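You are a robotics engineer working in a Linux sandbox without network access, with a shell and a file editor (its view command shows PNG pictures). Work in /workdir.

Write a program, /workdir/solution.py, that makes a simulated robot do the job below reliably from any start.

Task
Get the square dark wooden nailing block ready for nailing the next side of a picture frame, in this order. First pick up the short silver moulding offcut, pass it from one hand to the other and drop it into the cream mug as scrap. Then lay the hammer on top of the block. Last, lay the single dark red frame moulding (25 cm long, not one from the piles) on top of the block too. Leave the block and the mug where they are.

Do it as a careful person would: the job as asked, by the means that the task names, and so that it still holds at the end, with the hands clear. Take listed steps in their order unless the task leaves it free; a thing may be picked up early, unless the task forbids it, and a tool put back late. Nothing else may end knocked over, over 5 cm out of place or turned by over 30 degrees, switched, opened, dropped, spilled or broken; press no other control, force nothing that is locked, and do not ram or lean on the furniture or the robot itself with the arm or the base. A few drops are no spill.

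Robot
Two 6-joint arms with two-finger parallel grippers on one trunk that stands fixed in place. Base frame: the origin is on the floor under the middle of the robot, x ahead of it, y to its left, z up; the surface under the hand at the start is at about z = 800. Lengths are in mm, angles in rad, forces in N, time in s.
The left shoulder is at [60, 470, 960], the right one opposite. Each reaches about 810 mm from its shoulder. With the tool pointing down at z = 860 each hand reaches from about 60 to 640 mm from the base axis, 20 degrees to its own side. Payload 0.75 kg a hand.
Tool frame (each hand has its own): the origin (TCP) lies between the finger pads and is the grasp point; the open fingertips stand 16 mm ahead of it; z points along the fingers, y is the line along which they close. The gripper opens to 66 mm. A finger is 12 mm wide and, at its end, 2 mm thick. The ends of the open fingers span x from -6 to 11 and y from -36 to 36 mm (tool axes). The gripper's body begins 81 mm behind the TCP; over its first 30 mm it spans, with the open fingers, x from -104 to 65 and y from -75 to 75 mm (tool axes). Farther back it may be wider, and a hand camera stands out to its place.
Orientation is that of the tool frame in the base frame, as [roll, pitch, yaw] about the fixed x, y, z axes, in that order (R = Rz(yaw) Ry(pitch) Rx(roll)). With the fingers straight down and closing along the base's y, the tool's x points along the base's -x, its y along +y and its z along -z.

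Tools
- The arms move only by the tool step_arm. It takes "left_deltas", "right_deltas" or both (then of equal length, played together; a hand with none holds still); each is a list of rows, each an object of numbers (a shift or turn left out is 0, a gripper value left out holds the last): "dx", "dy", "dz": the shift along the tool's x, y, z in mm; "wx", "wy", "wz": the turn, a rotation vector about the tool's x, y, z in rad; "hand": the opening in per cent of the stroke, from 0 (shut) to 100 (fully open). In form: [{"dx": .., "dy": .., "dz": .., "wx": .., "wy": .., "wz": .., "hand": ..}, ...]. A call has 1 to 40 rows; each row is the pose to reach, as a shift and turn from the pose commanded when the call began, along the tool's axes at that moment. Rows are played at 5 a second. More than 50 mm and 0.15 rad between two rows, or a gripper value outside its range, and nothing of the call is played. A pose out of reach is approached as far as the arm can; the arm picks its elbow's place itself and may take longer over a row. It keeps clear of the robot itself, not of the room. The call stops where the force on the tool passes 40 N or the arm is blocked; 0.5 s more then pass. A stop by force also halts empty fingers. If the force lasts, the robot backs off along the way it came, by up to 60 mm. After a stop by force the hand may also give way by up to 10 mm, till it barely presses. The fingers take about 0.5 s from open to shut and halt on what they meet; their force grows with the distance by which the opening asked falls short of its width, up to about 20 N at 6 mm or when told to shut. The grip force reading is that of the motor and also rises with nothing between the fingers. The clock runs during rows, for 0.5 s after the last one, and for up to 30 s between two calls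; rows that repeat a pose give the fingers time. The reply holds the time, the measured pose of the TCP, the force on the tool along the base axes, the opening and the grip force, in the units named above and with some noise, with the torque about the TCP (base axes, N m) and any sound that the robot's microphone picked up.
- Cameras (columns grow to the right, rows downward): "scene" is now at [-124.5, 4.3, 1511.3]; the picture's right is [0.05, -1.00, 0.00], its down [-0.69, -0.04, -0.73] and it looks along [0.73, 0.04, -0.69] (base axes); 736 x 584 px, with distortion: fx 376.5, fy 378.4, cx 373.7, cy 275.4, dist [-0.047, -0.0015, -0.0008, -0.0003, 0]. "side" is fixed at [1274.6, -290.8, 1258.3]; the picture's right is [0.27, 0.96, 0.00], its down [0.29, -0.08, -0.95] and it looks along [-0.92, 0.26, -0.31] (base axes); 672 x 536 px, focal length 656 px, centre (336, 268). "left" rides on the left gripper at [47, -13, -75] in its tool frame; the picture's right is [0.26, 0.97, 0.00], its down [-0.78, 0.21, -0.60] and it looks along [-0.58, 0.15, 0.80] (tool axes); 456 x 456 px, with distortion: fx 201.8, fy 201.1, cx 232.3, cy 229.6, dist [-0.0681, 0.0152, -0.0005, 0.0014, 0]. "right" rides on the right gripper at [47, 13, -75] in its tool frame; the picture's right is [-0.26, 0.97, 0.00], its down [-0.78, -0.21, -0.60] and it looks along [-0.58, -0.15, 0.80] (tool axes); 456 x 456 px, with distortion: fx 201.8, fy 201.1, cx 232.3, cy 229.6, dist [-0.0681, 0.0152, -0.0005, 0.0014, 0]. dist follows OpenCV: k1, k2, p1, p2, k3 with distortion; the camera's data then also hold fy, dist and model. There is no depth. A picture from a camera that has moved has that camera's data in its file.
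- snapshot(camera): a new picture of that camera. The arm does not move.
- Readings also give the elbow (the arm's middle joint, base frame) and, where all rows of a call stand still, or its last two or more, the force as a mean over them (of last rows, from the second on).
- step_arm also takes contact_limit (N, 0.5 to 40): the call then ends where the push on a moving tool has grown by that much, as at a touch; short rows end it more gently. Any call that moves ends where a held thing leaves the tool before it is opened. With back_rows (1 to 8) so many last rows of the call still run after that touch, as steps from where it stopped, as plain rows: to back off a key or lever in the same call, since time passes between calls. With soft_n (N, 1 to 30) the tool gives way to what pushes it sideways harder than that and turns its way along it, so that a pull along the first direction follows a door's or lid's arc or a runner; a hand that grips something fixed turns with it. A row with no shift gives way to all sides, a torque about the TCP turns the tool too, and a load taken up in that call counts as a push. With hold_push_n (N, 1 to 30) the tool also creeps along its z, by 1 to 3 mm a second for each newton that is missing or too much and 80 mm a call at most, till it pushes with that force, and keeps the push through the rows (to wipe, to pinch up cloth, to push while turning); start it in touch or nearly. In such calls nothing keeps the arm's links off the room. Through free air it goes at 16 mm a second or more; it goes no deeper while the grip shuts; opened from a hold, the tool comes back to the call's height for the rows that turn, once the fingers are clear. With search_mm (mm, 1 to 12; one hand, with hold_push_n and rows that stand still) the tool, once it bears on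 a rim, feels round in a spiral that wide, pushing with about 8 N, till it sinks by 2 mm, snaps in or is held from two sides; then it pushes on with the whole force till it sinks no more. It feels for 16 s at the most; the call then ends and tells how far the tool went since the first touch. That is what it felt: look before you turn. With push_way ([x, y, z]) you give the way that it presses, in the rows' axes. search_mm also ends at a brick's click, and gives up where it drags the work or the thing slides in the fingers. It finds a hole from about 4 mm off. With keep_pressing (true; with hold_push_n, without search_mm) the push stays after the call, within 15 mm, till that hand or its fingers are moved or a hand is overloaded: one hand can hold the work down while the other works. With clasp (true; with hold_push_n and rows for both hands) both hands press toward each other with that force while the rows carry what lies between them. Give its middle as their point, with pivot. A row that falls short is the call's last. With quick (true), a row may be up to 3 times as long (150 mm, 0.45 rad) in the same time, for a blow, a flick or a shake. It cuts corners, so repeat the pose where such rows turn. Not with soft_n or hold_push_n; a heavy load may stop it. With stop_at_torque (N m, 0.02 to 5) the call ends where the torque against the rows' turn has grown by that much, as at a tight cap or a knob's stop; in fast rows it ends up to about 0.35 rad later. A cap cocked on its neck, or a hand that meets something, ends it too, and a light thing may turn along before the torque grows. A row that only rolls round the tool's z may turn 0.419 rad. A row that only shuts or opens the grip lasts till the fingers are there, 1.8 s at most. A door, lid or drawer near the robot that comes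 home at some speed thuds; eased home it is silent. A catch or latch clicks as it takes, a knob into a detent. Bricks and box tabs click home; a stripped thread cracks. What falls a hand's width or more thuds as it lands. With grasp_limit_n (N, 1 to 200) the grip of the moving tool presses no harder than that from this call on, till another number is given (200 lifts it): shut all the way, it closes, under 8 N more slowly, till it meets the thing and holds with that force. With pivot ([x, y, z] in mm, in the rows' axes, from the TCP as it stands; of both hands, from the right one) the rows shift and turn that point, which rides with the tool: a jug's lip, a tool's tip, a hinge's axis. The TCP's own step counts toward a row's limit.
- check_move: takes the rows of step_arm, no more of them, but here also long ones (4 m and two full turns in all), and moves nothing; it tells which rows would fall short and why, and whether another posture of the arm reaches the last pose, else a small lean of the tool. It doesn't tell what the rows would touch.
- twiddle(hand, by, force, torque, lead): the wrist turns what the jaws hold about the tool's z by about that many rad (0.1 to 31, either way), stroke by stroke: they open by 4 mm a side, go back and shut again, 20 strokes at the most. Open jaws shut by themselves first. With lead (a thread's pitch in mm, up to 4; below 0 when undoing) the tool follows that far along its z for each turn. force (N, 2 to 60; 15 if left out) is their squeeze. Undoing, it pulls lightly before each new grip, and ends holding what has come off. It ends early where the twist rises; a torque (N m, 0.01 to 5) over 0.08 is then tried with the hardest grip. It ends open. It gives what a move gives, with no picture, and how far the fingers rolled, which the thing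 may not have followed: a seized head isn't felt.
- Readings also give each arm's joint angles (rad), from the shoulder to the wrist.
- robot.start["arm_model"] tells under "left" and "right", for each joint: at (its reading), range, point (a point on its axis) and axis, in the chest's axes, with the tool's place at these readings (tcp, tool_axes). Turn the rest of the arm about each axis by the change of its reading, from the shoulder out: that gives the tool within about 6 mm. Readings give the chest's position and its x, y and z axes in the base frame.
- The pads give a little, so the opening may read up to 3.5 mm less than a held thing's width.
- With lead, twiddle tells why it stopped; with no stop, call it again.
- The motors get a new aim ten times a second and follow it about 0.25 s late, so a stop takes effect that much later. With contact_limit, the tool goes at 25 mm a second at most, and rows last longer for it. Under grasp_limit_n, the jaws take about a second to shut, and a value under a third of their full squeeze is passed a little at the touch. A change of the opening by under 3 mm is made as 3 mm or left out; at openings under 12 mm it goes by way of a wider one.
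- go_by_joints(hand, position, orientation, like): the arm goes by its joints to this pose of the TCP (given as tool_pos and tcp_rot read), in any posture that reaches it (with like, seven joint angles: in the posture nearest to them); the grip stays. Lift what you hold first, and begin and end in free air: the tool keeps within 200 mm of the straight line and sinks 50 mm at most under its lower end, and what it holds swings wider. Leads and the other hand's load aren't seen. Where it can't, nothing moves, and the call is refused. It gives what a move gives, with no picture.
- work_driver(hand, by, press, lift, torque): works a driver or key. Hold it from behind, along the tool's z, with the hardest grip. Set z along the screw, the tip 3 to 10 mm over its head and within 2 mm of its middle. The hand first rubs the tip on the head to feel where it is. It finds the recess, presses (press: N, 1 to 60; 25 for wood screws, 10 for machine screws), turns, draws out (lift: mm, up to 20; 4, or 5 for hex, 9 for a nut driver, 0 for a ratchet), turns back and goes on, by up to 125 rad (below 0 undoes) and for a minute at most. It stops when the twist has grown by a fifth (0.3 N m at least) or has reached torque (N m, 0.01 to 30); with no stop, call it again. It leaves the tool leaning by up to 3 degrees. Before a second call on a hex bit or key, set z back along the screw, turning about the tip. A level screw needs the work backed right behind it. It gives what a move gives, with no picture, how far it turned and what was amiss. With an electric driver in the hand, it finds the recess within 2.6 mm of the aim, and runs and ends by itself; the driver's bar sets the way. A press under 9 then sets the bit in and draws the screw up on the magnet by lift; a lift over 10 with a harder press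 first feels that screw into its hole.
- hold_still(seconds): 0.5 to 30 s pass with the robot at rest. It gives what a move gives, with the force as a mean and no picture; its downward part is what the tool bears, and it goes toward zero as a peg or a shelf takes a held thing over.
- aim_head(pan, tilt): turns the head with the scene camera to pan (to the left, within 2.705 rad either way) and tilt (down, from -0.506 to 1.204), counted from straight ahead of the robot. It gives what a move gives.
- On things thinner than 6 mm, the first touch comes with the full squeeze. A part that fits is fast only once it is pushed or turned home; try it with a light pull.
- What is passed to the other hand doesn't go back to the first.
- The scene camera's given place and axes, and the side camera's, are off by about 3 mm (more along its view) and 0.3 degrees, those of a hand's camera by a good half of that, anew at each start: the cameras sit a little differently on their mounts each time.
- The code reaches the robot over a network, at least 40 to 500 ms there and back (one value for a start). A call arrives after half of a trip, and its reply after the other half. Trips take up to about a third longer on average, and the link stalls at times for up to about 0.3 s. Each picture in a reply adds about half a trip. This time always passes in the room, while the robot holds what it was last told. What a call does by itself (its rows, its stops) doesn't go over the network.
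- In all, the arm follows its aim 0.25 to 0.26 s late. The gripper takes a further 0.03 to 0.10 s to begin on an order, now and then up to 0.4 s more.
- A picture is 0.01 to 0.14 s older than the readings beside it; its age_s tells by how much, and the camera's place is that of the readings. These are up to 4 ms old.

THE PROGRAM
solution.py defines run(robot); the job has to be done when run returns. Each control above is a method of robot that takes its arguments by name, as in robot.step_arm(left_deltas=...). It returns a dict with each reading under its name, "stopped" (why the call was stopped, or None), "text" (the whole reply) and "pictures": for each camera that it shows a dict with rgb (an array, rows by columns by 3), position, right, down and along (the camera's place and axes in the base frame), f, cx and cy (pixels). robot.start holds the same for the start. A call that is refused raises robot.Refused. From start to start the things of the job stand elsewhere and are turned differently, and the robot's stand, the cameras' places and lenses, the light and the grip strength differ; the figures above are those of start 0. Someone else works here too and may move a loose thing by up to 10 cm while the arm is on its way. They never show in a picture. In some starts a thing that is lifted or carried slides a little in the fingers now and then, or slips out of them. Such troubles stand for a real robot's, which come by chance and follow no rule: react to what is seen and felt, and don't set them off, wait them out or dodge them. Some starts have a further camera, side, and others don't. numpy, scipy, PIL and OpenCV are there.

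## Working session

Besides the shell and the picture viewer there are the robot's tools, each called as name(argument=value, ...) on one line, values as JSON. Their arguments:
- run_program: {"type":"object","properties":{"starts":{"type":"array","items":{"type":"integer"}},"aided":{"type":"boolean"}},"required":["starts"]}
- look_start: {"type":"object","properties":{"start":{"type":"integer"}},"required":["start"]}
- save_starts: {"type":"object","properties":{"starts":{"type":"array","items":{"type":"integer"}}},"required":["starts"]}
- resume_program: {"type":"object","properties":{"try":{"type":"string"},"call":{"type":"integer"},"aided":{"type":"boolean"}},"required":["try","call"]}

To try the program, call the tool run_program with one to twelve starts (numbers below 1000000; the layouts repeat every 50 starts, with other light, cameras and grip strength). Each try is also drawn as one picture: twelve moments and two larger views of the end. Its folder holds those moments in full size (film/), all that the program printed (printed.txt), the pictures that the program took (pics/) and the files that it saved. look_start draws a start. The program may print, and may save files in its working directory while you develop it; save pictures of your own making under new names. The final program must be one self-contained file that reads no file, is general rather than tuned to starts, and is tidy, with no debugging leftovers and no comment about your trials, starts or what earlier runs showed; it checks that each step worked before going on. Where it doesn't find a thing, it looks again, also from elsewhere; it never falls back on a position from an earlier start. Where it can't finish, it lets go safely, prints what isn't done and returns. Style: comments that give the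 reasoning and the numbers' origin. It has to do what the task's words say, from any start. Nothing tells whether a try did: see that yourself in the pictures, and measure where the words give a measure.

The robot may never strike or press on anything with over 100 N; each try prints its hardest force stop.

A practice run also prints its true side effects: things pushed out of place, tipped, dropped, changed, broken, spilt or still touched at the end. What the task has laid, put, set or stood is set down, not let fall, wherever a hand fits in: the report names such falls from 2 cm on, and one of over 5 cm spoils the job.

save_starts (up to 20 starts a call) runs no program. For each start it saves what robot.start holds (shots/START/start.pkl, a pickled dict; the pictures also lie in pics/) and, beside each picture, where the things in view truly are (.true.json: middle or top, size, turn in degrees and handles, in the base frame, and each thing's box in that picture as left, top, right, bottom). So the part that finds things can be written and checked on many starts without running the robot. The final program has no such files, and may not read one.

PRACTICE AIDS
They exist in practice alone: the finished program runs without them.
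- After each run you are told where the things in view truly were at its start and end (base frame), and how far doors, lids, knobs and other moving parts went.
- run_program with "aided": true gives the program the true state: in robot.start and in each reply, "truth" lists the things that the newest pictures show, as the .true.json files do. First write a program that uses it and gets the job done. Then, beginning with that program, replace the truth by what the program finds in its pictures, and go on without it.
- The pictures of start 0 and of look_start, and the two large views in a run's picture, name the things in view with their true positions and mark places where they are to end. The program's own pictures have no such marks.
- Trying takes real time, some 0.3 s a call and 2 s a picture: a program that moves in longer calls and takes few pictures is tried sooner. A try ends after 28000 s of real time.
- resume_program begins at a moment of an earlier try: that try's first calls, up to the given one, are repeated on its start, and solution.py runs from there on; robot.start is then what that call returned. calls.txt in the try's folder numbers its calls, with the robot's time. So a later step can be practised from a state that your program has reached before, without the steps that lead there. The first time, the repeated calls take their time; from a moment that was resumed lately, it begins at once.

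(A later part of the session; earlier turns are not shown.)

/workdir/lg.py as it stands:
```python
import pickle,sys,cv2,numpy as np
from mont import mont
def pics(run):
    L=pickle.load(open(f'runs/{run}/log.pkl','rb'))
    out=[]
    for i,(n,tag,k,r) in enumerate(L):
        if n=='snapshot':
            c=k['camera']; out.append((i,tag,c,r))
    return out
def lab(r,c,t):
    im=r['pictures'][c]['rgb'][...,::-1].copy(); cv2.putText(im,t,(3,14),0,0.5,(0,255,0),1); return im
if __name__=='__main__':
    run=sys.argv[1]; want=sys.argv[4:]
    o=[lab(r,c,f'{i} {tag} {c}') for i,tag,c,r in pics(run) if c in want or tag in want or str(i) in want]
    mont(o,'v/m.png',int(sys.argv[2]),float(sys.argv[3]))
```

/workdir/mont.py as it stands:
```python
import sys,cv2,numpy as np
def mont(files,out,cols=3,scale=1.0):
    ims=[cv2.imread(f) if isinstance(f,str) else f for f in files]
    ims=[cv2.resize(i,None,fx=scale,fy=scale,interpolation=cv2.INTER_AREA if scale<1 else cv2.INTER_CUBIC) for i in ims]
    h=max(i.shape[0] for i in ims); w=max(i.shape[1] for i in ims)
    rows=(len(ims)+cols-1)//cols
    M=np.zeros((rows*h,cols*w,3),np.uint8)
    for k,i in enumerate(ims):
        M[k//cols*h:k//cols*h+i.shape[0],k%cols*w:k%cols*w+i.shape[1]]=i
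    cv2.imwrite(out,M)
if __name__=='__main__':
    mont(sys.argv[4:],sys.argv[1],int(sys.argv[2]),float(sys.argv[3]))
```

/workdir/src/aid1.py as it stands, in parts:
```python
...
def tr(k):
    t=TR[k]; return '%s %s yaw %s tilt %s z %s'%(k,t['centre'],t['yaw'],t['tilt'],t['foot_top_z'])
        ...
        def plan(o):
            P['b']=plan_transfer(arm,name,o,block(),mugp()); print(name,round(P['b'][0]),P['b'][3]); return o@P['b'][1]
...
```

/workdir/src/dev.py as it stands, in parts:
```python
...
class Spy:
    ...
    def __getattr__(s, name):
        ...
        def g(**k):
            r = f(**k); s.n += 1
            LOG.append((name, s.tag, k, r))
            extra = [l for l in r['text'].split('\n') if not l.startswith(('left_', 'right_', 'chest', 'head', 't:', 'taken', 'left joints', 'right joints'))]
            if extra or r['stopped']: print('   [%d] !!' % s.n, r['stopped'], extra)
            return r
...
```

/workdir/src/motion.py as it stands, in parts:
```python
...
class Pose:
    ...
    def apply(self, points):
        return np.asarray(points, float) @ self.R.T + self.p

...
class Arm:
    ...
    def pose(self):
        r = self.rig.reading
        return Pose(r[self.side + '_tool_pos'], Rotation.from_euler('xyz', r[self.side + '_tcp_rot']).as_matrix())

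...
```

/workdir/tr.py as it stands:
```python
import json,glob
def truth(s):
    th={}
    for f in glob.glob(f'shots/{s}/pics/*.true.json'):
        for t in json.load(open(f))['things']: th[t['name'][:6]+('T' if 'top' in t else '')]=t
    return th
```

run_program(starts=[3,14], aided=true)

```text
start 3: the program ran to its end; ended at 184 s after 106 calls; force stops 0; side effects: hammer was dropped, not set down; hammer was let fall 6 cm into its place; picture: runs/005_start3/film.png
truly, at the start (base frame, mm): silver moulding offcut middle [390.0, 416.0, 809.0], turned 159.0 degrees; mug middle [352.0, -217.0, 847.0], turned -159.0 degrees; hammer middle [653.0, -238.0, 810.0], turned -78.0 degrees; nailing block top [522.0, 50.0, 830.0], turned -91.0 degrees; twenty-five centimetre red frame moulding middle [397.0, 239.0, 809.0], turned 13.0 degrees; nailing block middle [530.0, 50.0, 818.0], turned -90.0 degrees
truly, at the end (base frame, mm): silver moulding offcut middle [360.0, -215.0, 838.0], turned 34.0 degrees; mug middle [352.0, -217.0, 847.0], turned -159.0 degrees; hammer middle [640.0, -192.0, 811.0], turned -59.0 degrees; nailing block top [521.0, 47.0, 830.0], turned -90.0 degrees; twenty-five centimetre red frame moulding middle [499.0, 100.0, 839.0], turned -177.0 degrees; drill speed switch middle [423.0, -537.0, 826.0], slid to 0.0 (shut 0.0, open 10.0); charcoal picture frame middle [294.0, -624.0, 827.0], turned -92.0 degrees; cordless drill middle [423.0, -610.0, 825.0], turned -3.0 degrees; black picture frame middle [292.0, -622.0, 809.0], turned -90.0 degrees; drill trigger middle [448.0, -607.0, 825.0], slid to -0.0 (shut 0.0, open 8.0); drill clutch ring middle [487.0, -568.0, 825.0], turned to -0.0 degrees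 (shut 0.0, open 288.0); drill chuck middle [520.0, -570.0, 824.0], turned to -0.0 degrees (shut 0.0, open 360.0); rear battery catch middle [386.0, -699.0, 826.0], turned to -0.0 degrees (shut 0.0, open 10.0); drill battery middle [414.0, -699.0, 825.0], turned -3.0 degrees; black spacer strip middle [566.0, -670.0, 803.0], turned -161.0 degrees; black spacer strip middle [582.0, -655.0, 803.0], turned -161.0 degrees
truly, parts that move: drill speed switch slides from 0 (shut) to 10 (open) mm: 0 at the start, 0 to 0 on the way, 0 at the end; drill trigger slides from 0 (shut) to 8 (open) mm: -0 at the start, -0 to -0 on the way, -0 at the end; drill clutch ring turns from 0 (shut) to 288 (open) degrees: -0 at the start, -0 to -0 on the way, -0 at the end; drill chuck turns from 0 (shut) to 360 (open) degrees: -0 at the start, -0 to -0 on the way, -0 at the end; rear battery catch turns from 0 (shut) to 10 (open) degrees: -0 at the start, -0 to -0 on the way, -0 at the end; blue mini drawer slides from 0 (shut) to 88 (open) mm: -0 at the start, -0 to -0 on the way, -0 at the end; green mini drawer slides from 0 (shut) to 88 (open) mm: -0 at the start, -0 to -0 on the way, -0 at the end; front clamp screw turns from 0 (shut) to 1440 (open) degrees: 0 at the start, 0 to 0 on the way, 0 at the end
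 tool changed by as much as was asked; the commanded pose now lies on the row's line, as far along as the tool got ["stopped in row 5 (right hand): the force on the tool changed by as much as was asked; the commanded pose now lies on the row's line, as far along as the tool got"]
[66] r touch [463.5, -6.0, 849.6] err [-1.5  0.2 -4.5] [ 0.1  0.3 -0.1] F [8.2, 8.1, 0.7] w 0.0 23.1 q [ 0.77  0.93  0.83  0.3   1.18 -2.55]
hammer [640.0, -192.0, 811.0] yaw -59.0 tilt 0 z [800.0, 821.0]
hammer [640.0, -192.0, 811.0] yaw -59.0 tilt 0 z [800.0, 821.0] [527.   5. 830.] 5.0
moulding 19 (0, 0, 0, array([-20.,  58.]), 180)
[85] l pre [400.4, 239.9, 824.6] err [0.5 0.2 0.6] [-0.2 -0.2 -0. ] F [3.9, -1.0, 6.4] w 55.8 0.1 q [0.59 0.41 1.83 0.   0.9  0.82]
   [87] !! stopped in row 5 (left hand): the force on the tool changed by as much as was asked; the commanded pose now lies on the row's line, as far along as the tool got ["stopped in row 5 (left hand): the force on the tool changed by as much as was asked; the commanded pose now lies on the row's line, as far along as the tool got"]
[87] l touch [399.9, 240.4, 816.5] err [-0.   0.7  0.5] [-0.1 -0.1  0.1] F [2.0, -1.6, 0.2] w 55.8 0.0 q [0.59 0.43 1.84 0.   0.87 0.82]
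[88] l shut [399.8, 240.7, 816.6] err [-0.1  1.   0.6] [ 0.1 -0.1  0.1] F [-4.6, 4.1, -0.6] w 29.1 33.5 q [ 0.59  0.43  1.83 -0.    0.88  0.82]
[89] l lift [396.5, 243.2, 879.5]  F [-1.3, 1.0, -9.8] w 29.0 32.8 q [ 0.59  0.32  1.77 -0.    1.09  0.82]
twenty [393.0, 241.0, 872.0] yaw 14.0 tilt 2 z [861.0, 883.0] [393.53875718 241.61166425 872.9426964 ]
[94] l over [497.6, 103.0, 890.7] err [ 0.7 -0.6 -0.9] [-0.1 -0.1 -0.3] F [-6.4, 5.3, 1.5] w 29.0 32.4 q [ 0.7   0.89  0.72  0.    1.53 -2.43]
twenty [500.0, 102.0, 879.0] yaw -177.0 tilt 3 z [868.0, 891.0] [500.71107586 104.05834011 884.10522   ]
   [98] !! stopped in row 5 (left hand): the force on the tool changed by as much as was asked; the commanded pose now lies on the row's line, as far along as the tool got ["stopped in row 5 (left hand): the force on the tool changed by as much as was asked; the commanded pose now lies on the row's line, as far along as the tool got"]
[98] l touch [496.5, 103.3, 852.8] err [-0.4 -0.3  6.2] [-0.3 -0.2 -0. ] F [-20.6, 16.2, -3.1] w 29.0 32.8 q [ 0.7   0.91  0.82  0.    1.41 -2.43]
twenty [499.0, 102.0, 842.0] yaw -176.0 tilt 2 z [832.0, 852.0]
twenty [499.0, 100.0, 839.0] yaw -177.0 tilt 0 z [830.0, 848.0] [499.99080652 104.64211819 830.        ] -179.00000000000003

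start 14: the program ran to its end; ended at 149 s after 107 calls; force stops 0; side effects: none; picture: runs/005_start14/film.png
truly, at the start (base frame, mm): silver moulding offcut middle [303.0, 388.0, 809.0], turned -150.0 degrees; mug middle [330.0, -239.0, 847.0], turned -57.0 degrees; hammer middle [539.0, -225.0, 810.0], turned -135.0 degrees; nailing block top [522.0, 50.0, 830.0], turned -91.0 degrees; twenty-five centimetre red frame moulding middle [454.0, 312.0, 809.0], turned 101.0 degrees; nailing block middle [530.0, 50.0, 818.0], turned -90.0 degrees
truly, at the end (base frame, mm): silver moulding offcut middle [252.0, 57.0, 809.0], turned 70.0 degrees; mug middle [330.0, -239.0, 847.0], turned -57.0 degrees; hammer middle [517.0, -7.0, 840.0], turned -173.0 degrees; nailing block top [522.0, 49.0, 830.0], turned -91.0 degrees; twenty-five centimetre red frame moulding middle [505.0, 110.0, 839.0], turned -1.0 degrees; drill speed switch middle [423.0, -537.0, 826.0], slid to 0.0 (shut 0.0, open 10.0); cordless drill middle [423.0, -610.0, 825.0], turned -3.0 degrees; charcoal picture frame middle [294.0, -624.0, 827.0], turned -92.0 degrees; drill trigger middle [448.0, -608.0, 825.0], slid to -0.0 (shut 0.0, open 8.0); drill clutch ring middle [487.0, -568.0, 825.0], turned to -0.0 degrees (shut 0.0, open 288.0); black picture frame middle [292.0, -622.0, 809.0], turned -90.0 degrees; drill chuck middle [520.0, -570.0, 824.0], turned to -0.0 degrees (shut 0.0, open 360.0); rear battery catch middle [385.0, -699.0, 826.0], turned to -0.0 degrees (shut 0.0, open 10.0); drill battery middle [414.0, -699.0, 825.0], turned -3.0 degrees; black spacer strip middle [566.0, -671.0, 803.0], turned -161.0 degrees; black spacer strip middle [581.0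, -655.0, 803.0], turned -161.0 degrees
truly, parts that move: drill speed switch slides from 0 (shut) to 10 (open) mm: 0 at the start, 0 to 0 on the way, 0 at the end; drill trigger slides from 0 (shut) to 8 (open) mm: -0 at the start, -0 to -0 on the way, -0 at the end; drill clutch ring turns from 0 (shut) to 288 (open) degrees: -0 at the start, -0 to -0 on the way, -0 at the end; drill chuck turns from 0 (shut) to 360 (open) degrees: -0 at the start, -0 to -0 on the way, -0 at the end; rear battery catch turns from 0 (shut) to 10 (open) degrees: -0 at the start, -0 to -0 on the way, -0 at the end; front clamp screw turns from 0 (shut) to 1440 (open) degrees: 0 at the start, 0 to 0 on the way, 0 at the end; red mini drawer slides from 0 (shut) to 88 (open) mm: 0 at the start, 0 to 0 on the way, 0 at the end; blue mini drawer slides from 0 (shut) to 88 (open) mm: -0 at the start, -0 to -0 on the way, -0 at the end
ow 5 (right hand): the force on the tool changed by as much as was asked; the commanded pose now lies on the row's line, as far along as the tool got ["stopped in row 5 (right hand): the force on the tool changed by as much as was asked; the commanded pose now lies on the row's line, as far along as the tool got"]
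[69] r touch [567.5, 22.3, 858.1] err [ 2.1  2.5 13.2] [ 0.6 -1.  -0. ] F [-0.4, -2.4, -1.6] w 17.2 29.0 q [ 0.9   1.06  0.72 -0.68  0.77  1.09]
hammer [517.0, -6.0, 841.0] yaw -173.0 tilt 0 z [830.0, 851.0]
hammer [517.0, -6.0, 841.0] yaw -173.0 tilt 0 z [830.0, 851.0] [507.   5. 830.] -170.0
moulding 19 (1, 0, 0, array([-20.,  58.]), 0)
[83] l pre [453.9, 309.8, 824.0] err [-0.7  0.7  0. ] [-0.1 -0.1 -0.1] F [2.0, -1.6, 6.5] w 56.0 0.0 q [ 0.39  0.45  1.76  0.    0.93 -1.  ]
   [85] !! stopped in row 5 (left hand): the force on the tool changed by as much as was asked; the commanded pose now lies on the row's line, as far along as the tool got ["stopped in row 5 (left hand): the force on the tool changed by as much as was asked; the commanded pose now lies on the row's line, as far along as the tool got"]
[85] l touch [455.1, 309.6, 816.6] err [0.5 0.5 0.6] [-0.1 -0.2 -0.1] F [-2.8, 0.9, 2.1] w 55.4 0.0 q [ 0.39  0.47  1.76  0.    0.91 -1.  ]
[86] l shut [455.3, 309.6, 816.7] err [0.7 0.5 0.7] [-0.2 -0.2 -0.1] F [-3.3, 1.6, -0.2] w 29.2 28.5 q [ 0.39  0.47  1.76  0.    0.91 -1.  ]
[87] l lift [452.2, 311.0, 877.5]  F [0.7, -1.0, -10.0] w 29.2 28.9 q [ 0.39  0.37  1.69  0.    1.11 -1.  ]
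twenty [454.0, 315.0, 870.0] yaw 100.0 tilt 2 z [858.0, 882.0] [450.6875868  313.47904961 870.87377035]
[92] l over [499.3, 106.2, 887.1] err [-0.1  0.  -4.6] [0.4 0.2 0.1] F [10.2, -8.3, 3.5] w 29.2 28.7 q [ 0.69  0.9   0.71  0.    1.54 -2.45]
twenty [501.0, 111.0, 879.0] yaw 1.0 tilt 6 z [860.0, 898.0] [501.88242528 107.07085884 880.39830734]
   [99] !! stopped in row 7 (left hand): the force on the tool changed by as much as was asked; the commanded pose now lies on the row's line, as far along as the tool got ["stopped in row 7 (left hand): the force on the tool changed by as much as was asked; the commanded pose now lies on the row's line, as far along as the tool got"]
[99] l touch [502.8, 105.5, 849.2] err [ 3.4 -0.7  2.5] [-0.5 -0.7  0.1] F [-16.6, 13.9, -2.2] w 29.0 28.2 q [ 0.69  0.92  0.81  0.    1.4  -2.46]
twenty [504.0, 110.0, 841.0] yaw -1.0 tilt 4 z [831.0, 851.0]
twenty [505.0, 110.0, 839.0] yaw -1.0 tilt 0 z [830.0, 848.0] [502. 107. 830.] 0.0
```

```bash
cd /workdir; sed -i "s/if extra or r\['stopped'\]: print('   \[%d\] !!' % s.n, r\['stopped'\], extra)/if (extra or r['stopped']) and 'as much as was asked' not in r['text']: print('   [%d] !!' % s.n, extra or r['stopped'])/" src/dev.py; grep -v "as much as was" runs/005_start3/printed.txt | head -26 | cut -c1-200; echo; grep -v "as much as was" runs/005_start14/printed.txt | head -28 | cut -c1-200
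```

```text
[10] l pre [385.8, 416.8, 823.0] err [-0.5 -0.6 -1. ] [ 0.4  0.4 -0.1] F [1.3, 0.0, 6.0] w 65.9 0.1 q [ 0.16  0.22  2.15 -0.01  0.77 -0.2 ]
[12] l touch [386.1, 416.5, 816.3] err [-0.2 -0.9  0.3] [ 0.  -0.1  0.3] F [-0.4, -0.2, 2.7] w 65.8 0.1 q [ 0.16  0.24  2.17 -0.    0.74 -0.2 ]
[13] l shut [386.2, 416.6, 816.4] err [-0.1 -0.8  0.4] [ 0.  -0.1 -0.2] F [-1.2, 0.4, -0.4] w 29.1 32.9 q [ 0.16  0.24  2.17 -0.    0.74 -0.21]
silver [386.0, 415.0, 869.0] yaw 160.0 tilt 1 z [860.0, 879.0] [385.61301396 416.93506645 869.3042025 ]
[17] l offer [308.4, 89.6, 894.9] err [ 1.4 -0.4 -0.1] [ 0.1 -0.6  0.1] F [-6.8, 6.8, 5.0] w 28.8 33.2 q [ 0.74  0.23  2.14  1.44  0.6  -2.02]
silver [313.0, 83.0, 893.0] yaw 94.0 tilt 47 z [850.0, 936.0] [309.22965982  81.52106275 893.00199117]
[24] r at [318.0, 63.0, 914.6] err [ 0.9  0.8 -1.3] [-0.1 -0.1  0.3] F [-8.8, -15.0, 1.2] w 52.0 0.1 q [1.   0.54 1.44 0.62 0.65 0.59]
[27] r shut [318.7, 64.1, 915.6]  F [-6.8, -14.0, 0.1] w 17.6 32.4 q [1.   0.54 1.44 0.62 0.64 0.59]
silver [313.0, 82.0, 893.0] yaw 94.0 tilt 50 z [849.0, 937.0] [309.52004506  80.75886087 893.35949702]
silver [377.0, -207.0, 964.0] yaw -114.0 tilt 93 z [913.0, 1016.0] [ 369.07546657 -211.29683556  963.80317682] [ 369.7380281  -210.19100896  800.        ]
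[36] r in [377.7, -203.2, 917.6] err [ 2.6 -0.6 15.2] [ 1.4 -1.6 -0.1] F [2.6, 1.7, 6.4] w 16.8 32.7 q [ 0.7   0.25  1.73 -0.    1.13  0.  ]
hammer 53 (1, 0, -20, array([  5., -45.]), 5)
[53] r pre [634.1, -178.5, 830.3] err [-0.5 -1.  -0.6] [-0.1  0.1 -0. ] F [6.8, 2.8, 4.9] w 45.8 0.1 q [ 0.5   0.99  0.77 -0.12  1.05 -1.24]
[55] r touch [634.4, -178.1, 824.1] err [-0.2 -0.6  1.2] [-0.1  0.1  0.3] F [-1.8, -1.4, 1.5] w 46.2 1.4 q [ 0.5   1.    0.77 -0.11  1.04 -1.24]
[56] r shut [634.3, -177.8, 824.1] err [-0.3 -0.3  1.2] [0.2 0.1 0.2] F [-4.7, -2.9, 0.3] w 17.0 32.7 q [ 0.5   1.    0.77 -0.11  1.04 -1.24]
[57] r lift [628.9, -181.9, 869.1]  F [1.0, 0.3, -11.0] w 17.0 32.6 q [ 0.5   0.97  0.67 -0.11  1.22 -1.26]
hammer [652.0, -243.0, 857.0] yaw -77.0 tilt 2 z [843.0, 872.0] [ 646.74838163 -242.56107052  855.9011441 ]
   [59] !! stopped in row 9 (right hand): the held thing left the tool; the commanded pose is now the measured one ['stopped in row 9 (right hand): the held thing left the tool; the commanded pose is 
[61] r over [465.3, -6.2, 898.1] err [ 0.3  0.  -1. ] [-0.   0.1 -0. ] F [12.4, 11.1, 4.6] w 0.0 23.8 q [ 0.76  0.9   0.72  0.28  1.31 -2.51]
hammer [640.0, -192.0, 811.0] yaw -59.0 tilt 0 z [800.0, 821.0] [527.32314454   4.98414412 883.93721559]
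[66] r touch [463.5, -6.0, 849.6] err [-1.5  0.2 -4.5] [ 0.1  0.3 -0.1] F [8.2, 8.1, 0.7] w 0.0 23.1 q [ 0.77  0.93  0.83  0.3   1.18 -2.55]
hammer [640.0, -192.0, 811.0] yaw -59.0 tilt 0 z [800.0, 821.0]
hammer [640.0, -192.0, 811.0] yaw -59.0 tilt 0 z [800.0, 821.0] [527.   5. 830.] 5.0
moulding 19 (0, 0, 0, array([-20.,  58.]), 180)
[85] l pre [400.4, 239.9, 824.6] err [0.5 0.2 0.6] [-0.2 -0.2 -0. ] F [3.9, -1.0, 6.4] w 55.8 0.1 q [0.59 0.41 1.83 0.   0.9  0.82]
[87] l touch [399.9, 240.4, 816.5] err [-0.   0.7  0.5] [-0.1 -0.1  0.1] F [2.0, -1.6, 0.2] w 55.8 0.0 q [0.59 0.43 1.84 0.   0.87 0.82]

[10] l pre [299.5, 385.3, 824.1] err [-0.  -0.7  0.1] [ 0.1  0.3 -0. ] F [0.8, -1.2, 7.7] w 66.0 0.1 q [0.34 0.03 2.44 0.   0.68 0.86]
[12] l touch [299.1, 386.2, 818.2] err [-0.4  0.2  2.2] [ 0.1  0.1 -0.3] F [-5.7, 2.7, 1.2] w 66.0 0.0 q [0.34 0.04 2.45 0.   0.65 0.86]
[13] l shut [299.1, 386.0, 818.3] err [-0.4  0.   2.3] [0.2 0.1 0.2] F [3.9, 0.0, 2.6] w 29.2 29.3 q [ 0.34  0.04  2.45 -0.    0.65  0.87]
silver [299.0, 394.0, 872.0] yaw -151.0 tilt 2 z [863.0, 882.0] [299.00067806 389.44533645 872.12868308]
[18] l offer [308.2, 88.7, 896.4] err [ 1.2 -1.3  1.4] [-0.3 -0.6  0. ] F [-3.7, 4.2, 4.8] w 29.2 29.0 q [ 0.74  0.23  2.14  1.45  0.6  -2.03]
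silver [297.0, 75.0, 888.0] yaw 86.0 tilt 49 z [844.0, 933.0] [307.95878667  78.74919569 893.82642085]
[28] r at [316.2, 59.2, 917.2] err [ 0.6 -0.4  0.2] [ 0.   0.4 -0. ] F [-10.2, -16.2, 0.8] w 52.0 0.0 q [1.   0.52 1.46 0.62 0.65 0.59]
[31] r shut [316.4, 59.3, 917.0]  F [-9.1, -15.4, 1.2] w 0.0 22.6 q [1.   0.52 1.46 0.62 0.64 0.6 ]
silver [252.0, 57.0, 809.0] yaw 70.0 tilt 180 z [800.0, 818.0] [308.26070594  79.20299504 893.14477007]
silver [252.0, 57.0, 809.0] yaw 70.0 tilt 180 z [800.0, 818.0] [ 319.79093398 -223.30492761  964.5806454 ] [ 319.65185833 -223.06525921  800.        ]
[41] r in [326.4, -214.7, 917.8] err [ 1.5  1.9 11.9] [ 1.3 -1.2  0. ] F [3.4, 3.1, 7.4] w 0.0 22.8 q [0.76 0.12 1.92 0.   1.08 0.  ]
hammer 24 (1, 45, 4, array([-15., -45.]), -170)
[54] r pre [577.4, -181.1, 826.7] err [-0.3  1.7  0.2] [-0.  -0.1  0.3] F [2.6, 0.1, 4.6] w 46.0 0.1 q [ 0.4   0.66  1.6   1.16  0.35 -1.38]
[56] r touch [576.7, -180.6, 815.5] err [-1.   2.2 -3. ] [0.1 0.  0.3] F [-3.9, -2.2, 9.3] w 46.0 0.0 q [ 0.4   0.69  1.6   1.23  0.34 -1.45]
[57] r touch [579.5, -180.4, 815.1] err [ 1.8  2.4 -3.4] [ 0.7 -0.8  0.2] F [1.7, 1.0, 2.2] w 45.6 0.0 q [ 0.4   0.69  1.61  1.3   0.33 -1.52]
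[58] r shut [578.4, -179.4, 814.9] err [ 0.7  3.4 -3.6] [ 0.6 -0.9  0.6] F [4.0, 3.2, -0.2] w 17.2 28.7 q [ 0.4   0.69  1.61  1.3   0.34 -1.52]
[59] r lift [572.6, -182.7, 863.4]  F [-1.9, 0.6, -12.4] w 17.2 28.7 q [ 0.4   0.58  1.59  0.9   0.41 -1.09]
hammer [540.0, -236.0, 860.0] yaw -138.0 tilt 2 z [846.0, 875.0] [ 532.78414303 -228.14788274  861.18245905]
[63] r over [565.4, 21.1, 890.3] err [-0.   1.3  0.4] [ 0.2  0.1 -0. ] F [3.8, 5.8, 2.7] w 17.2 29.0 q [ 0.89  1.02  0.68 -0.61  0.84  1.  ]
hammer [515.0, -6.0, 876.0] yaw -172.0 tilt 5 z [855.0, 898.0] [506.94609595   6.41316052 885.48670097]
[69] r touch [567.5, 22.3, 858.1] err [ 2.1  2.5 13.2] [ 0.6 -1.  -0. ] F [-0.4, -2.4, -1.6] w 17.2 29.0 q [ 0.9   1.06  0.72 -0.68  0.77  1.09]
hammer [517.0, -6.0, 841.0] yaw -173.0 tilt 0 z [830.0, 851.0]
hammer [517.0, -6.0, 841.0] yaw -173.0 tilt 0 z [830.0, 851.0] [507.   5. 830.] -170.0
moulding 19 (1, 0, 0, array([-20.,  58.]), 0)
[83] l pre [453.9, 309.8, 824.0] err [-0.7  0.7  0. ] [-0.1 -0.1 -0.1] F [2.0, -1.6, 6.5] w 56.0 0.0 q [ 0.39  0.45  1.76  0.    0.93 -1.  ]
[85] l touch [455.1, 309.6, 816.6] err [0.5 0.5 0.6] [-0.1 -0.2 -0.1] F [-2.8, 0.9, 2.1] w 55.4 0.0 q [ 0.39  0.47  1.76  0.    0.91 -1.  ]
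[86] l shut [455.3, 309.6, 816.7] err [0.7 0.5 0.7] [-0.2 -0.2 -0.1] F [-3.3, 1.6, -0.2] w 29.2 28.5 q [ 0.39  0.47  1.76  0.    0.91 -1.  ]
[87] l lift [452.2, 311.0, 877.5]  F [0.7, -1.0, -10.0] w 29.2 28.9 q [ 0.39  0.37  1.69  0.    1.11 -1.  ]
```

```bash
cd /workdir; python3 - <<'E'
from lg import *
o=[]
for run in ('005_start3','005_start14'):
    o+=[lab(r,c,f'{i} {tag} {c}') for i,tag,c,r in pics(run) if c in('left','right') and tag in ('hand60','hand30','hand0','hammer110','hammer35','hammer8','hammerheld','twenty35','twentyover','hammerlaid')]
mont(o,'v/m.png',5,0.85)
E
```

```text
(no output)
```

View /workdir/v/m.png

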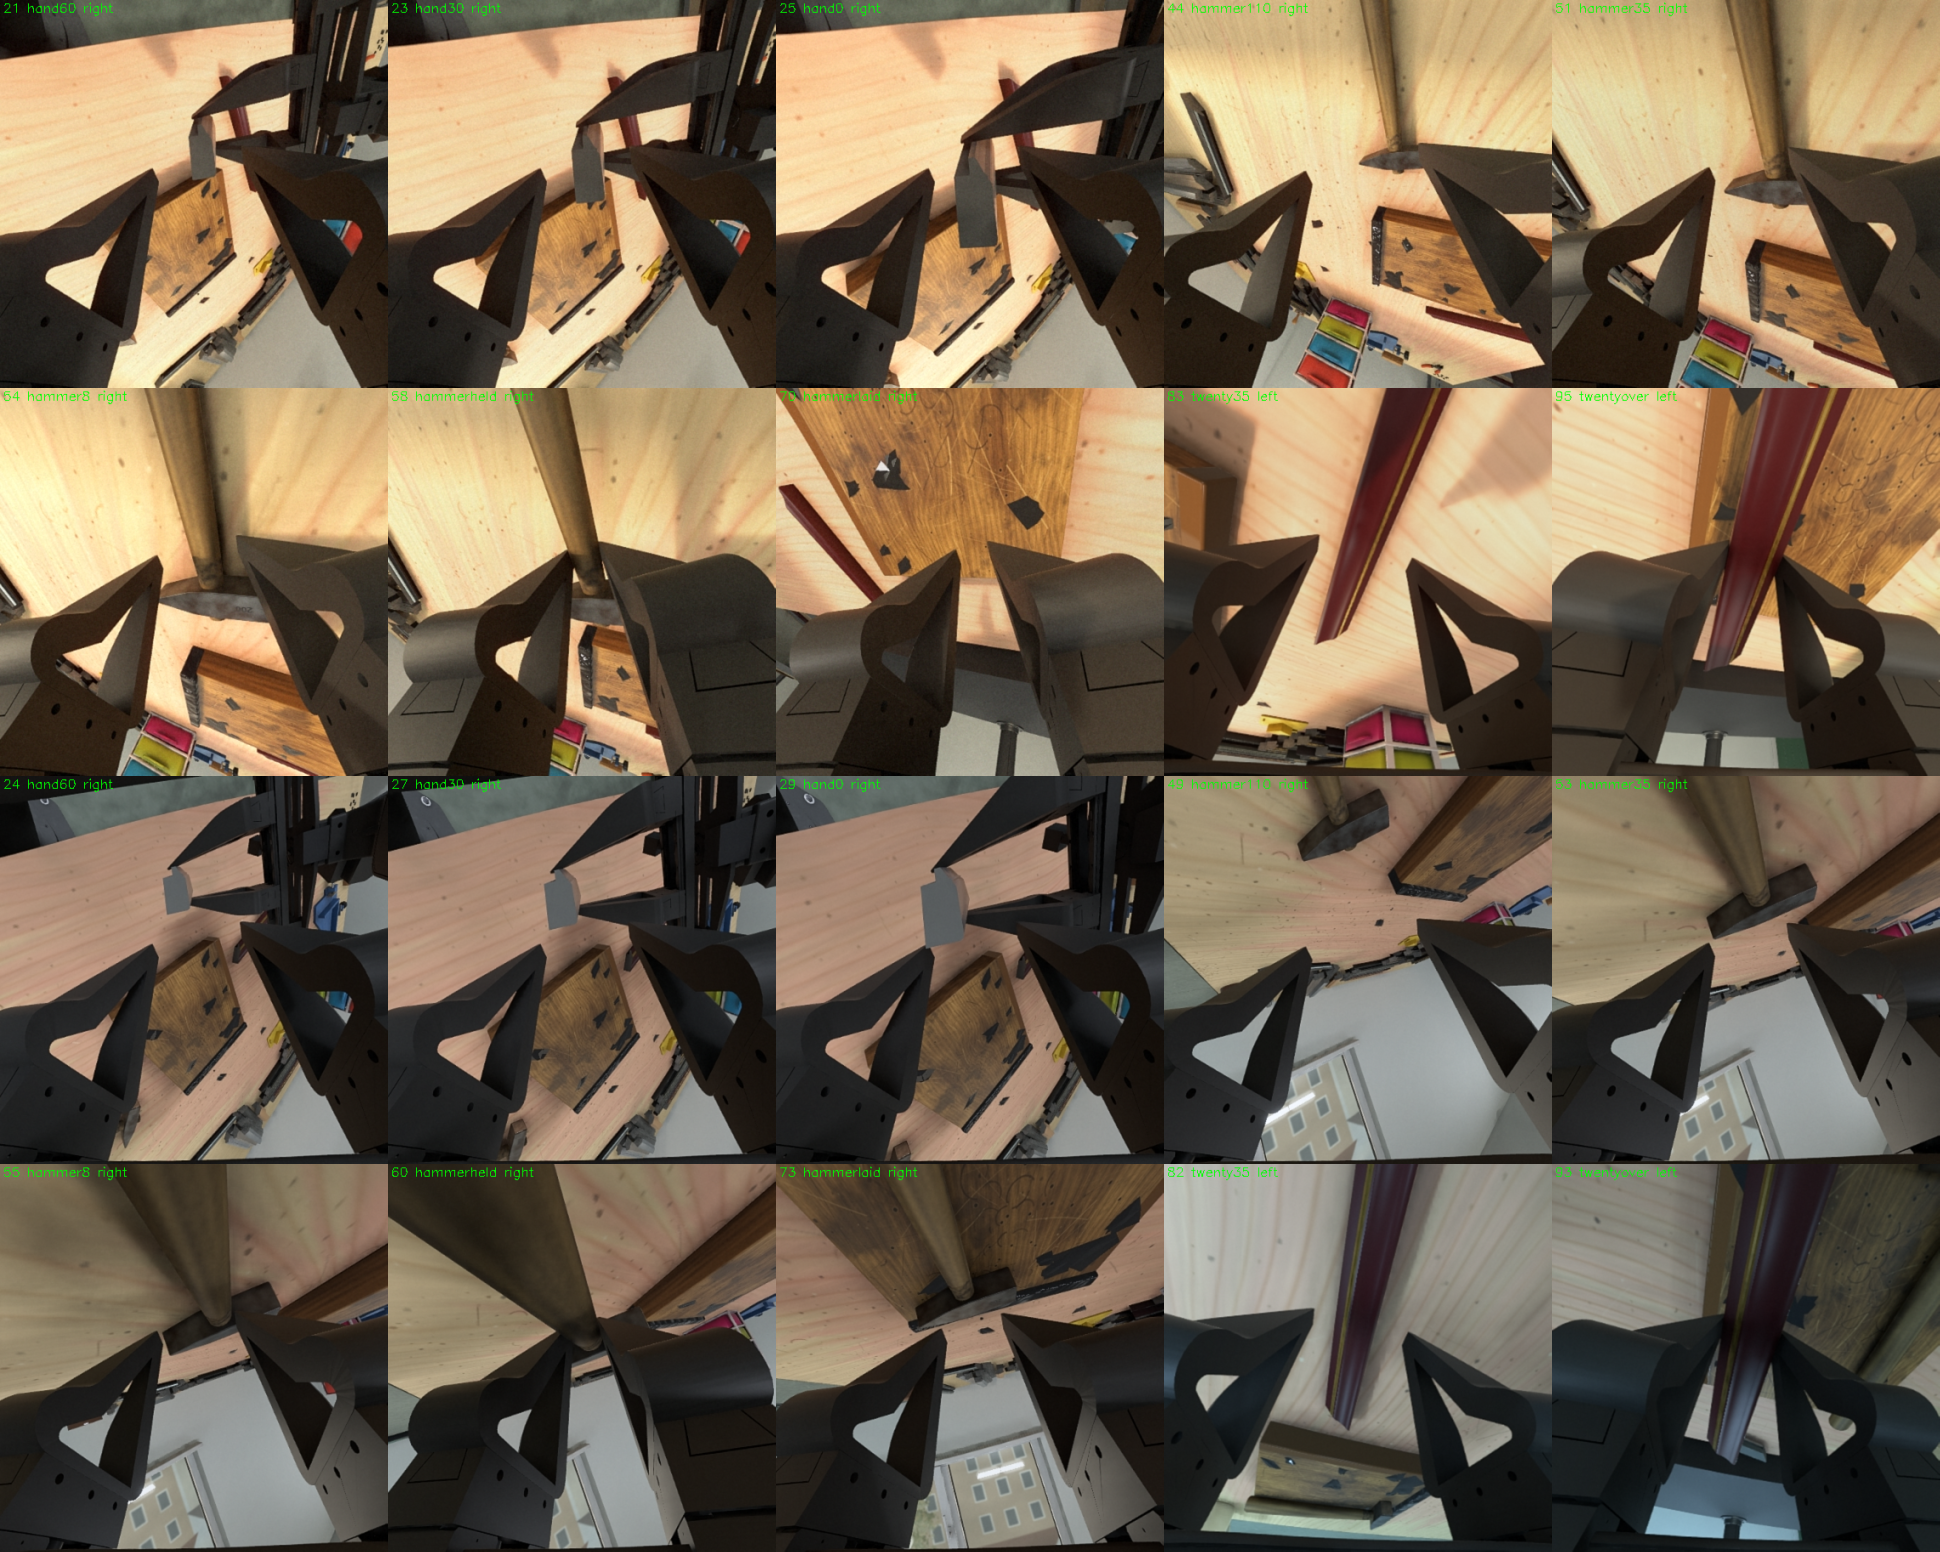

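```bash
cd /workdir
python3 - <<'E'
from lg import *
def get(run,i):
    for j,tag,c,r in pics(run):
        if j==i: return r['pictures'][c]['rgb'][...,::-1].copy()
a=get('005_start14',29)[0:230,130:430]; b=get('005_start3',25)[50:300,160:456]
g=lambda x:(255*(x/255.)**0.6).astype(np.uint8)
mont([g(a),g(b)],'v/m.png',2,3.2)
E
```

```text
(no output)
```

View /workdir/v/m.png

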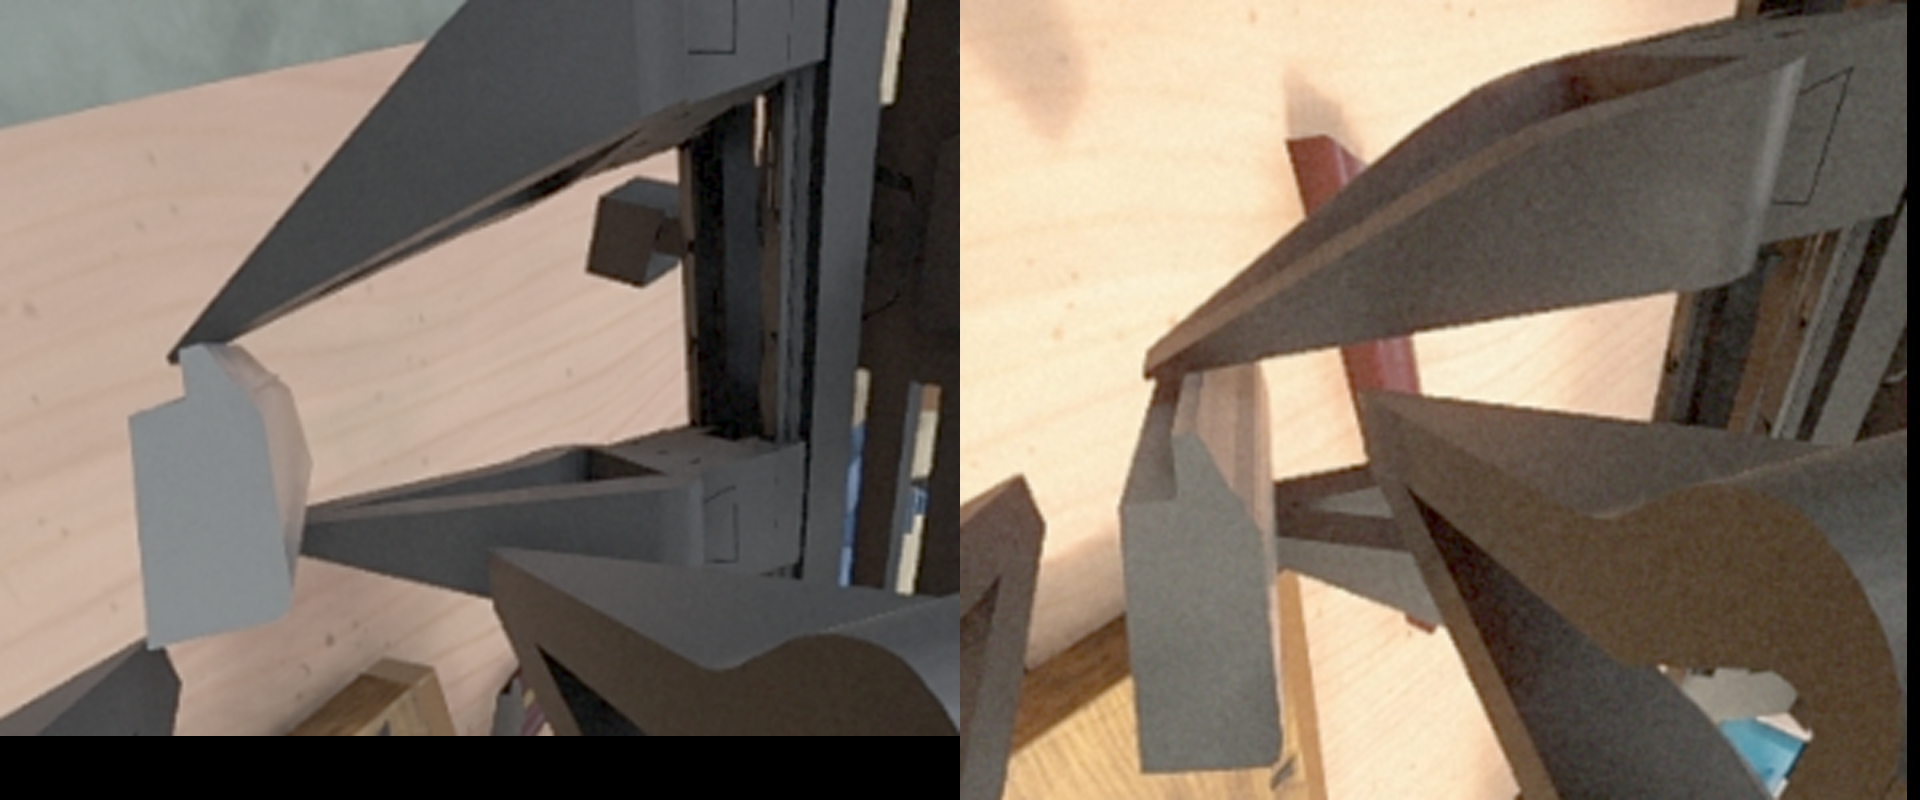

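```bash
cd /workdir; cat > src/vision.py <<'E'

# ----------------------------------------------------------------------------- shapes

def moulding_parts(length):
    def prism(profile):
        return np.array([(s * (length / 2 - 15 - v), v, w) for v, w in profile for s in (-1, 1)], float)
    return [prism([(-15, 0), (-15, 16.5), (-13, 18), (-4, 17.5), (5, 15.5), (9, 14), (9, 0)]),
            prism([(5, 7.5), (5, 15.5), (9, 14), (15, 10.5), (15, 7.5)])]


def ring(radius, z, count=24):
    a = np.linspace(0, 2 * np.pi, count, endpoint=False)
    return np.c_[radius * np.cos(a), radius * np.sin(a), np.full(count, float(z))]


def box(xs, ys, zs):
    return np.array([(x, y, z) for x in xs for y in ys for z in zs], float)


def hammer_parts():
    head = np.vstack([box((-110, -89), (-43.5, 12), (0, 21)), box((-101, -98), (43.5,), (0, 21))])
    ovals = [np.c_[np.full(12, u), ring(1, 0, 12)[:, :2] * size + (-3, 10.5)]
             for u, size in ((-117, (8, 6.5)), (113, (12, 10)), (117, (9, 7)))]
    return [head, np.vstack(ovals)]


FINGER = [(16, -1.5, 8, 2), (-45, -10, 16.5, 27), (-62, -12, 19, 30), (-100, -12, 19, 60)]


def finger_parts(opening, sections=None, grow=0.0):
    sections = FINGER if sections is None else sections
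    return [np.vstack([box((x0 - grow, x1 + grow), (s * (opening / 2 - grow), s * (opening / 2 + y1 + grow)), (z + grow,))
                       for z, x0, x1, y1 in sections]) for s in (-1, 1)]


class View:
    def __init__(self, picture):
        self.rgb = picture['rgb']
        u, _, vt = np.linalg.svd(np.array([picture['right'], picture['down'], picture['along']], float).T)
        self.pose = Pose(picture['position'], u @ vt)
        self.focal = np.array([picture['f'], picture.get('fy', picture['f'])])
        self.centre = np.array([picture['cx'], picture['cy']])
        self.dist = np.asarray(picture.get('dist', np.zeros(5)), float)
        self.visible = np.zeros(self.rgb.shape[:2], np.float32)
        self.visible[3:-3, 3:-3] = 1
        self.log = np.log(cv2.GaussianBlur(self.rgb.astype(np.float32), (0, 0), 0.7) + 10)

    def project(self, points):
        q = (points - self.pose.p) @ self.pose.R
        depth = np.maximum(q[..., 2], 1.0)
        x, y = q[..., 0] / depth, q[..., 1] / depth
        r2 = np.minimum(x * x + y * y, 4.0)
        k1, k2, p1, p2, k3 = self.dist
        radial = 1 + r2 * (k1 + r2 * (k2 + r2 * k3))
        return np.stack([x * radial + 2 * p1 * x * y + p2 * (r2 + 2 * x * x),
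                         y * radial + p1 * (r2 + 2 * y * y) + 2 * p2 * x * y], -1) * self.focal + self.centre

    def silhouette(self, part):
        """The corners of a convex part that form its outline, in order round it."""
        rays = part - self.pose.p
        ahead = rays.mean(axis=0) / np.linalg.norm(rays.mean(axis=0))
        across = np.linalg.svd(ahead[None])[2][1:]
        flat_points = (rays @ across.T / np.maximum(rays @ ahead, 1.0)[:, None]).astype(np.float32)
        return part[cv2.convexHull(flat_points, returnPoints=False).ravel()]

    def polygon(self, part):
        corners = self.silhouette(part)
        shares = np.linspace(0, 1, 8, endpoint=False)[:, None, None]
        points = (corners + shares * (np.roll(corners, -1, 0) - corners)).transpose(1, 0, 2).reshape(-1, 3)
        return np.clip(self.project(points), -4000, 4000).astype(np.float32)

    def hide(self, parts):
        for part in parts:
            cv2.fillPoly(self.visible, [self.polygon(part).round().astype(np.int32)], 0)
E
cat > vlib.py <<'E'
import pickle
for f in ('motion','plan','vision'): exec(open(f'src/{f}.py').read())
from mont import mont
from lg import pics
def toolpose(r,side):
    return Pose(r[side+'_tool_pos'],Rotation.from_euler('xyz',r[side+'_tcp_rot']).as_matrix())
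def gam(im): return np.ascontiguousarray((255*(im[...,::-1]/255.)**0.7).astype(np.uint8))
def draw(im,v,parts,col=(0,255,0),k=1):
    for p in parts: cv2.polylines(im,[((v.polygon(p)+.5)*k*16-8).round().astype(np.int32)],True,col,1,cv2.LINE_AA,4)
E
python3 - <<'E'
from vlib import *
o=[]
for run,idx in (('005_start3',(6,15,25,44,58,83)),):
    for i,tag,c,r in pics(run):
        if i in idx or tag=='heldL':
            v=View(r['pictures'][c]); im=cv2.resize(gam(v.rgb),None,fx=1.4,fy=1.4); rd=r['reading']
            draw(im,v,[toolpose(rd,c).apply(p) for p in finger_parts(rd[c+'_gripper_width'])],k=1.4)
            if tag=='hand0': draw(im,v,[toolpose(rd,'left').apply(p) for p in finger_parts(rd['left_gripper_width'],FINGER[:3])],(0,0,255),k=1.4)
            o.append(im)
mont(o,'v/m.png',3)
E
```

```text
(no output)
```

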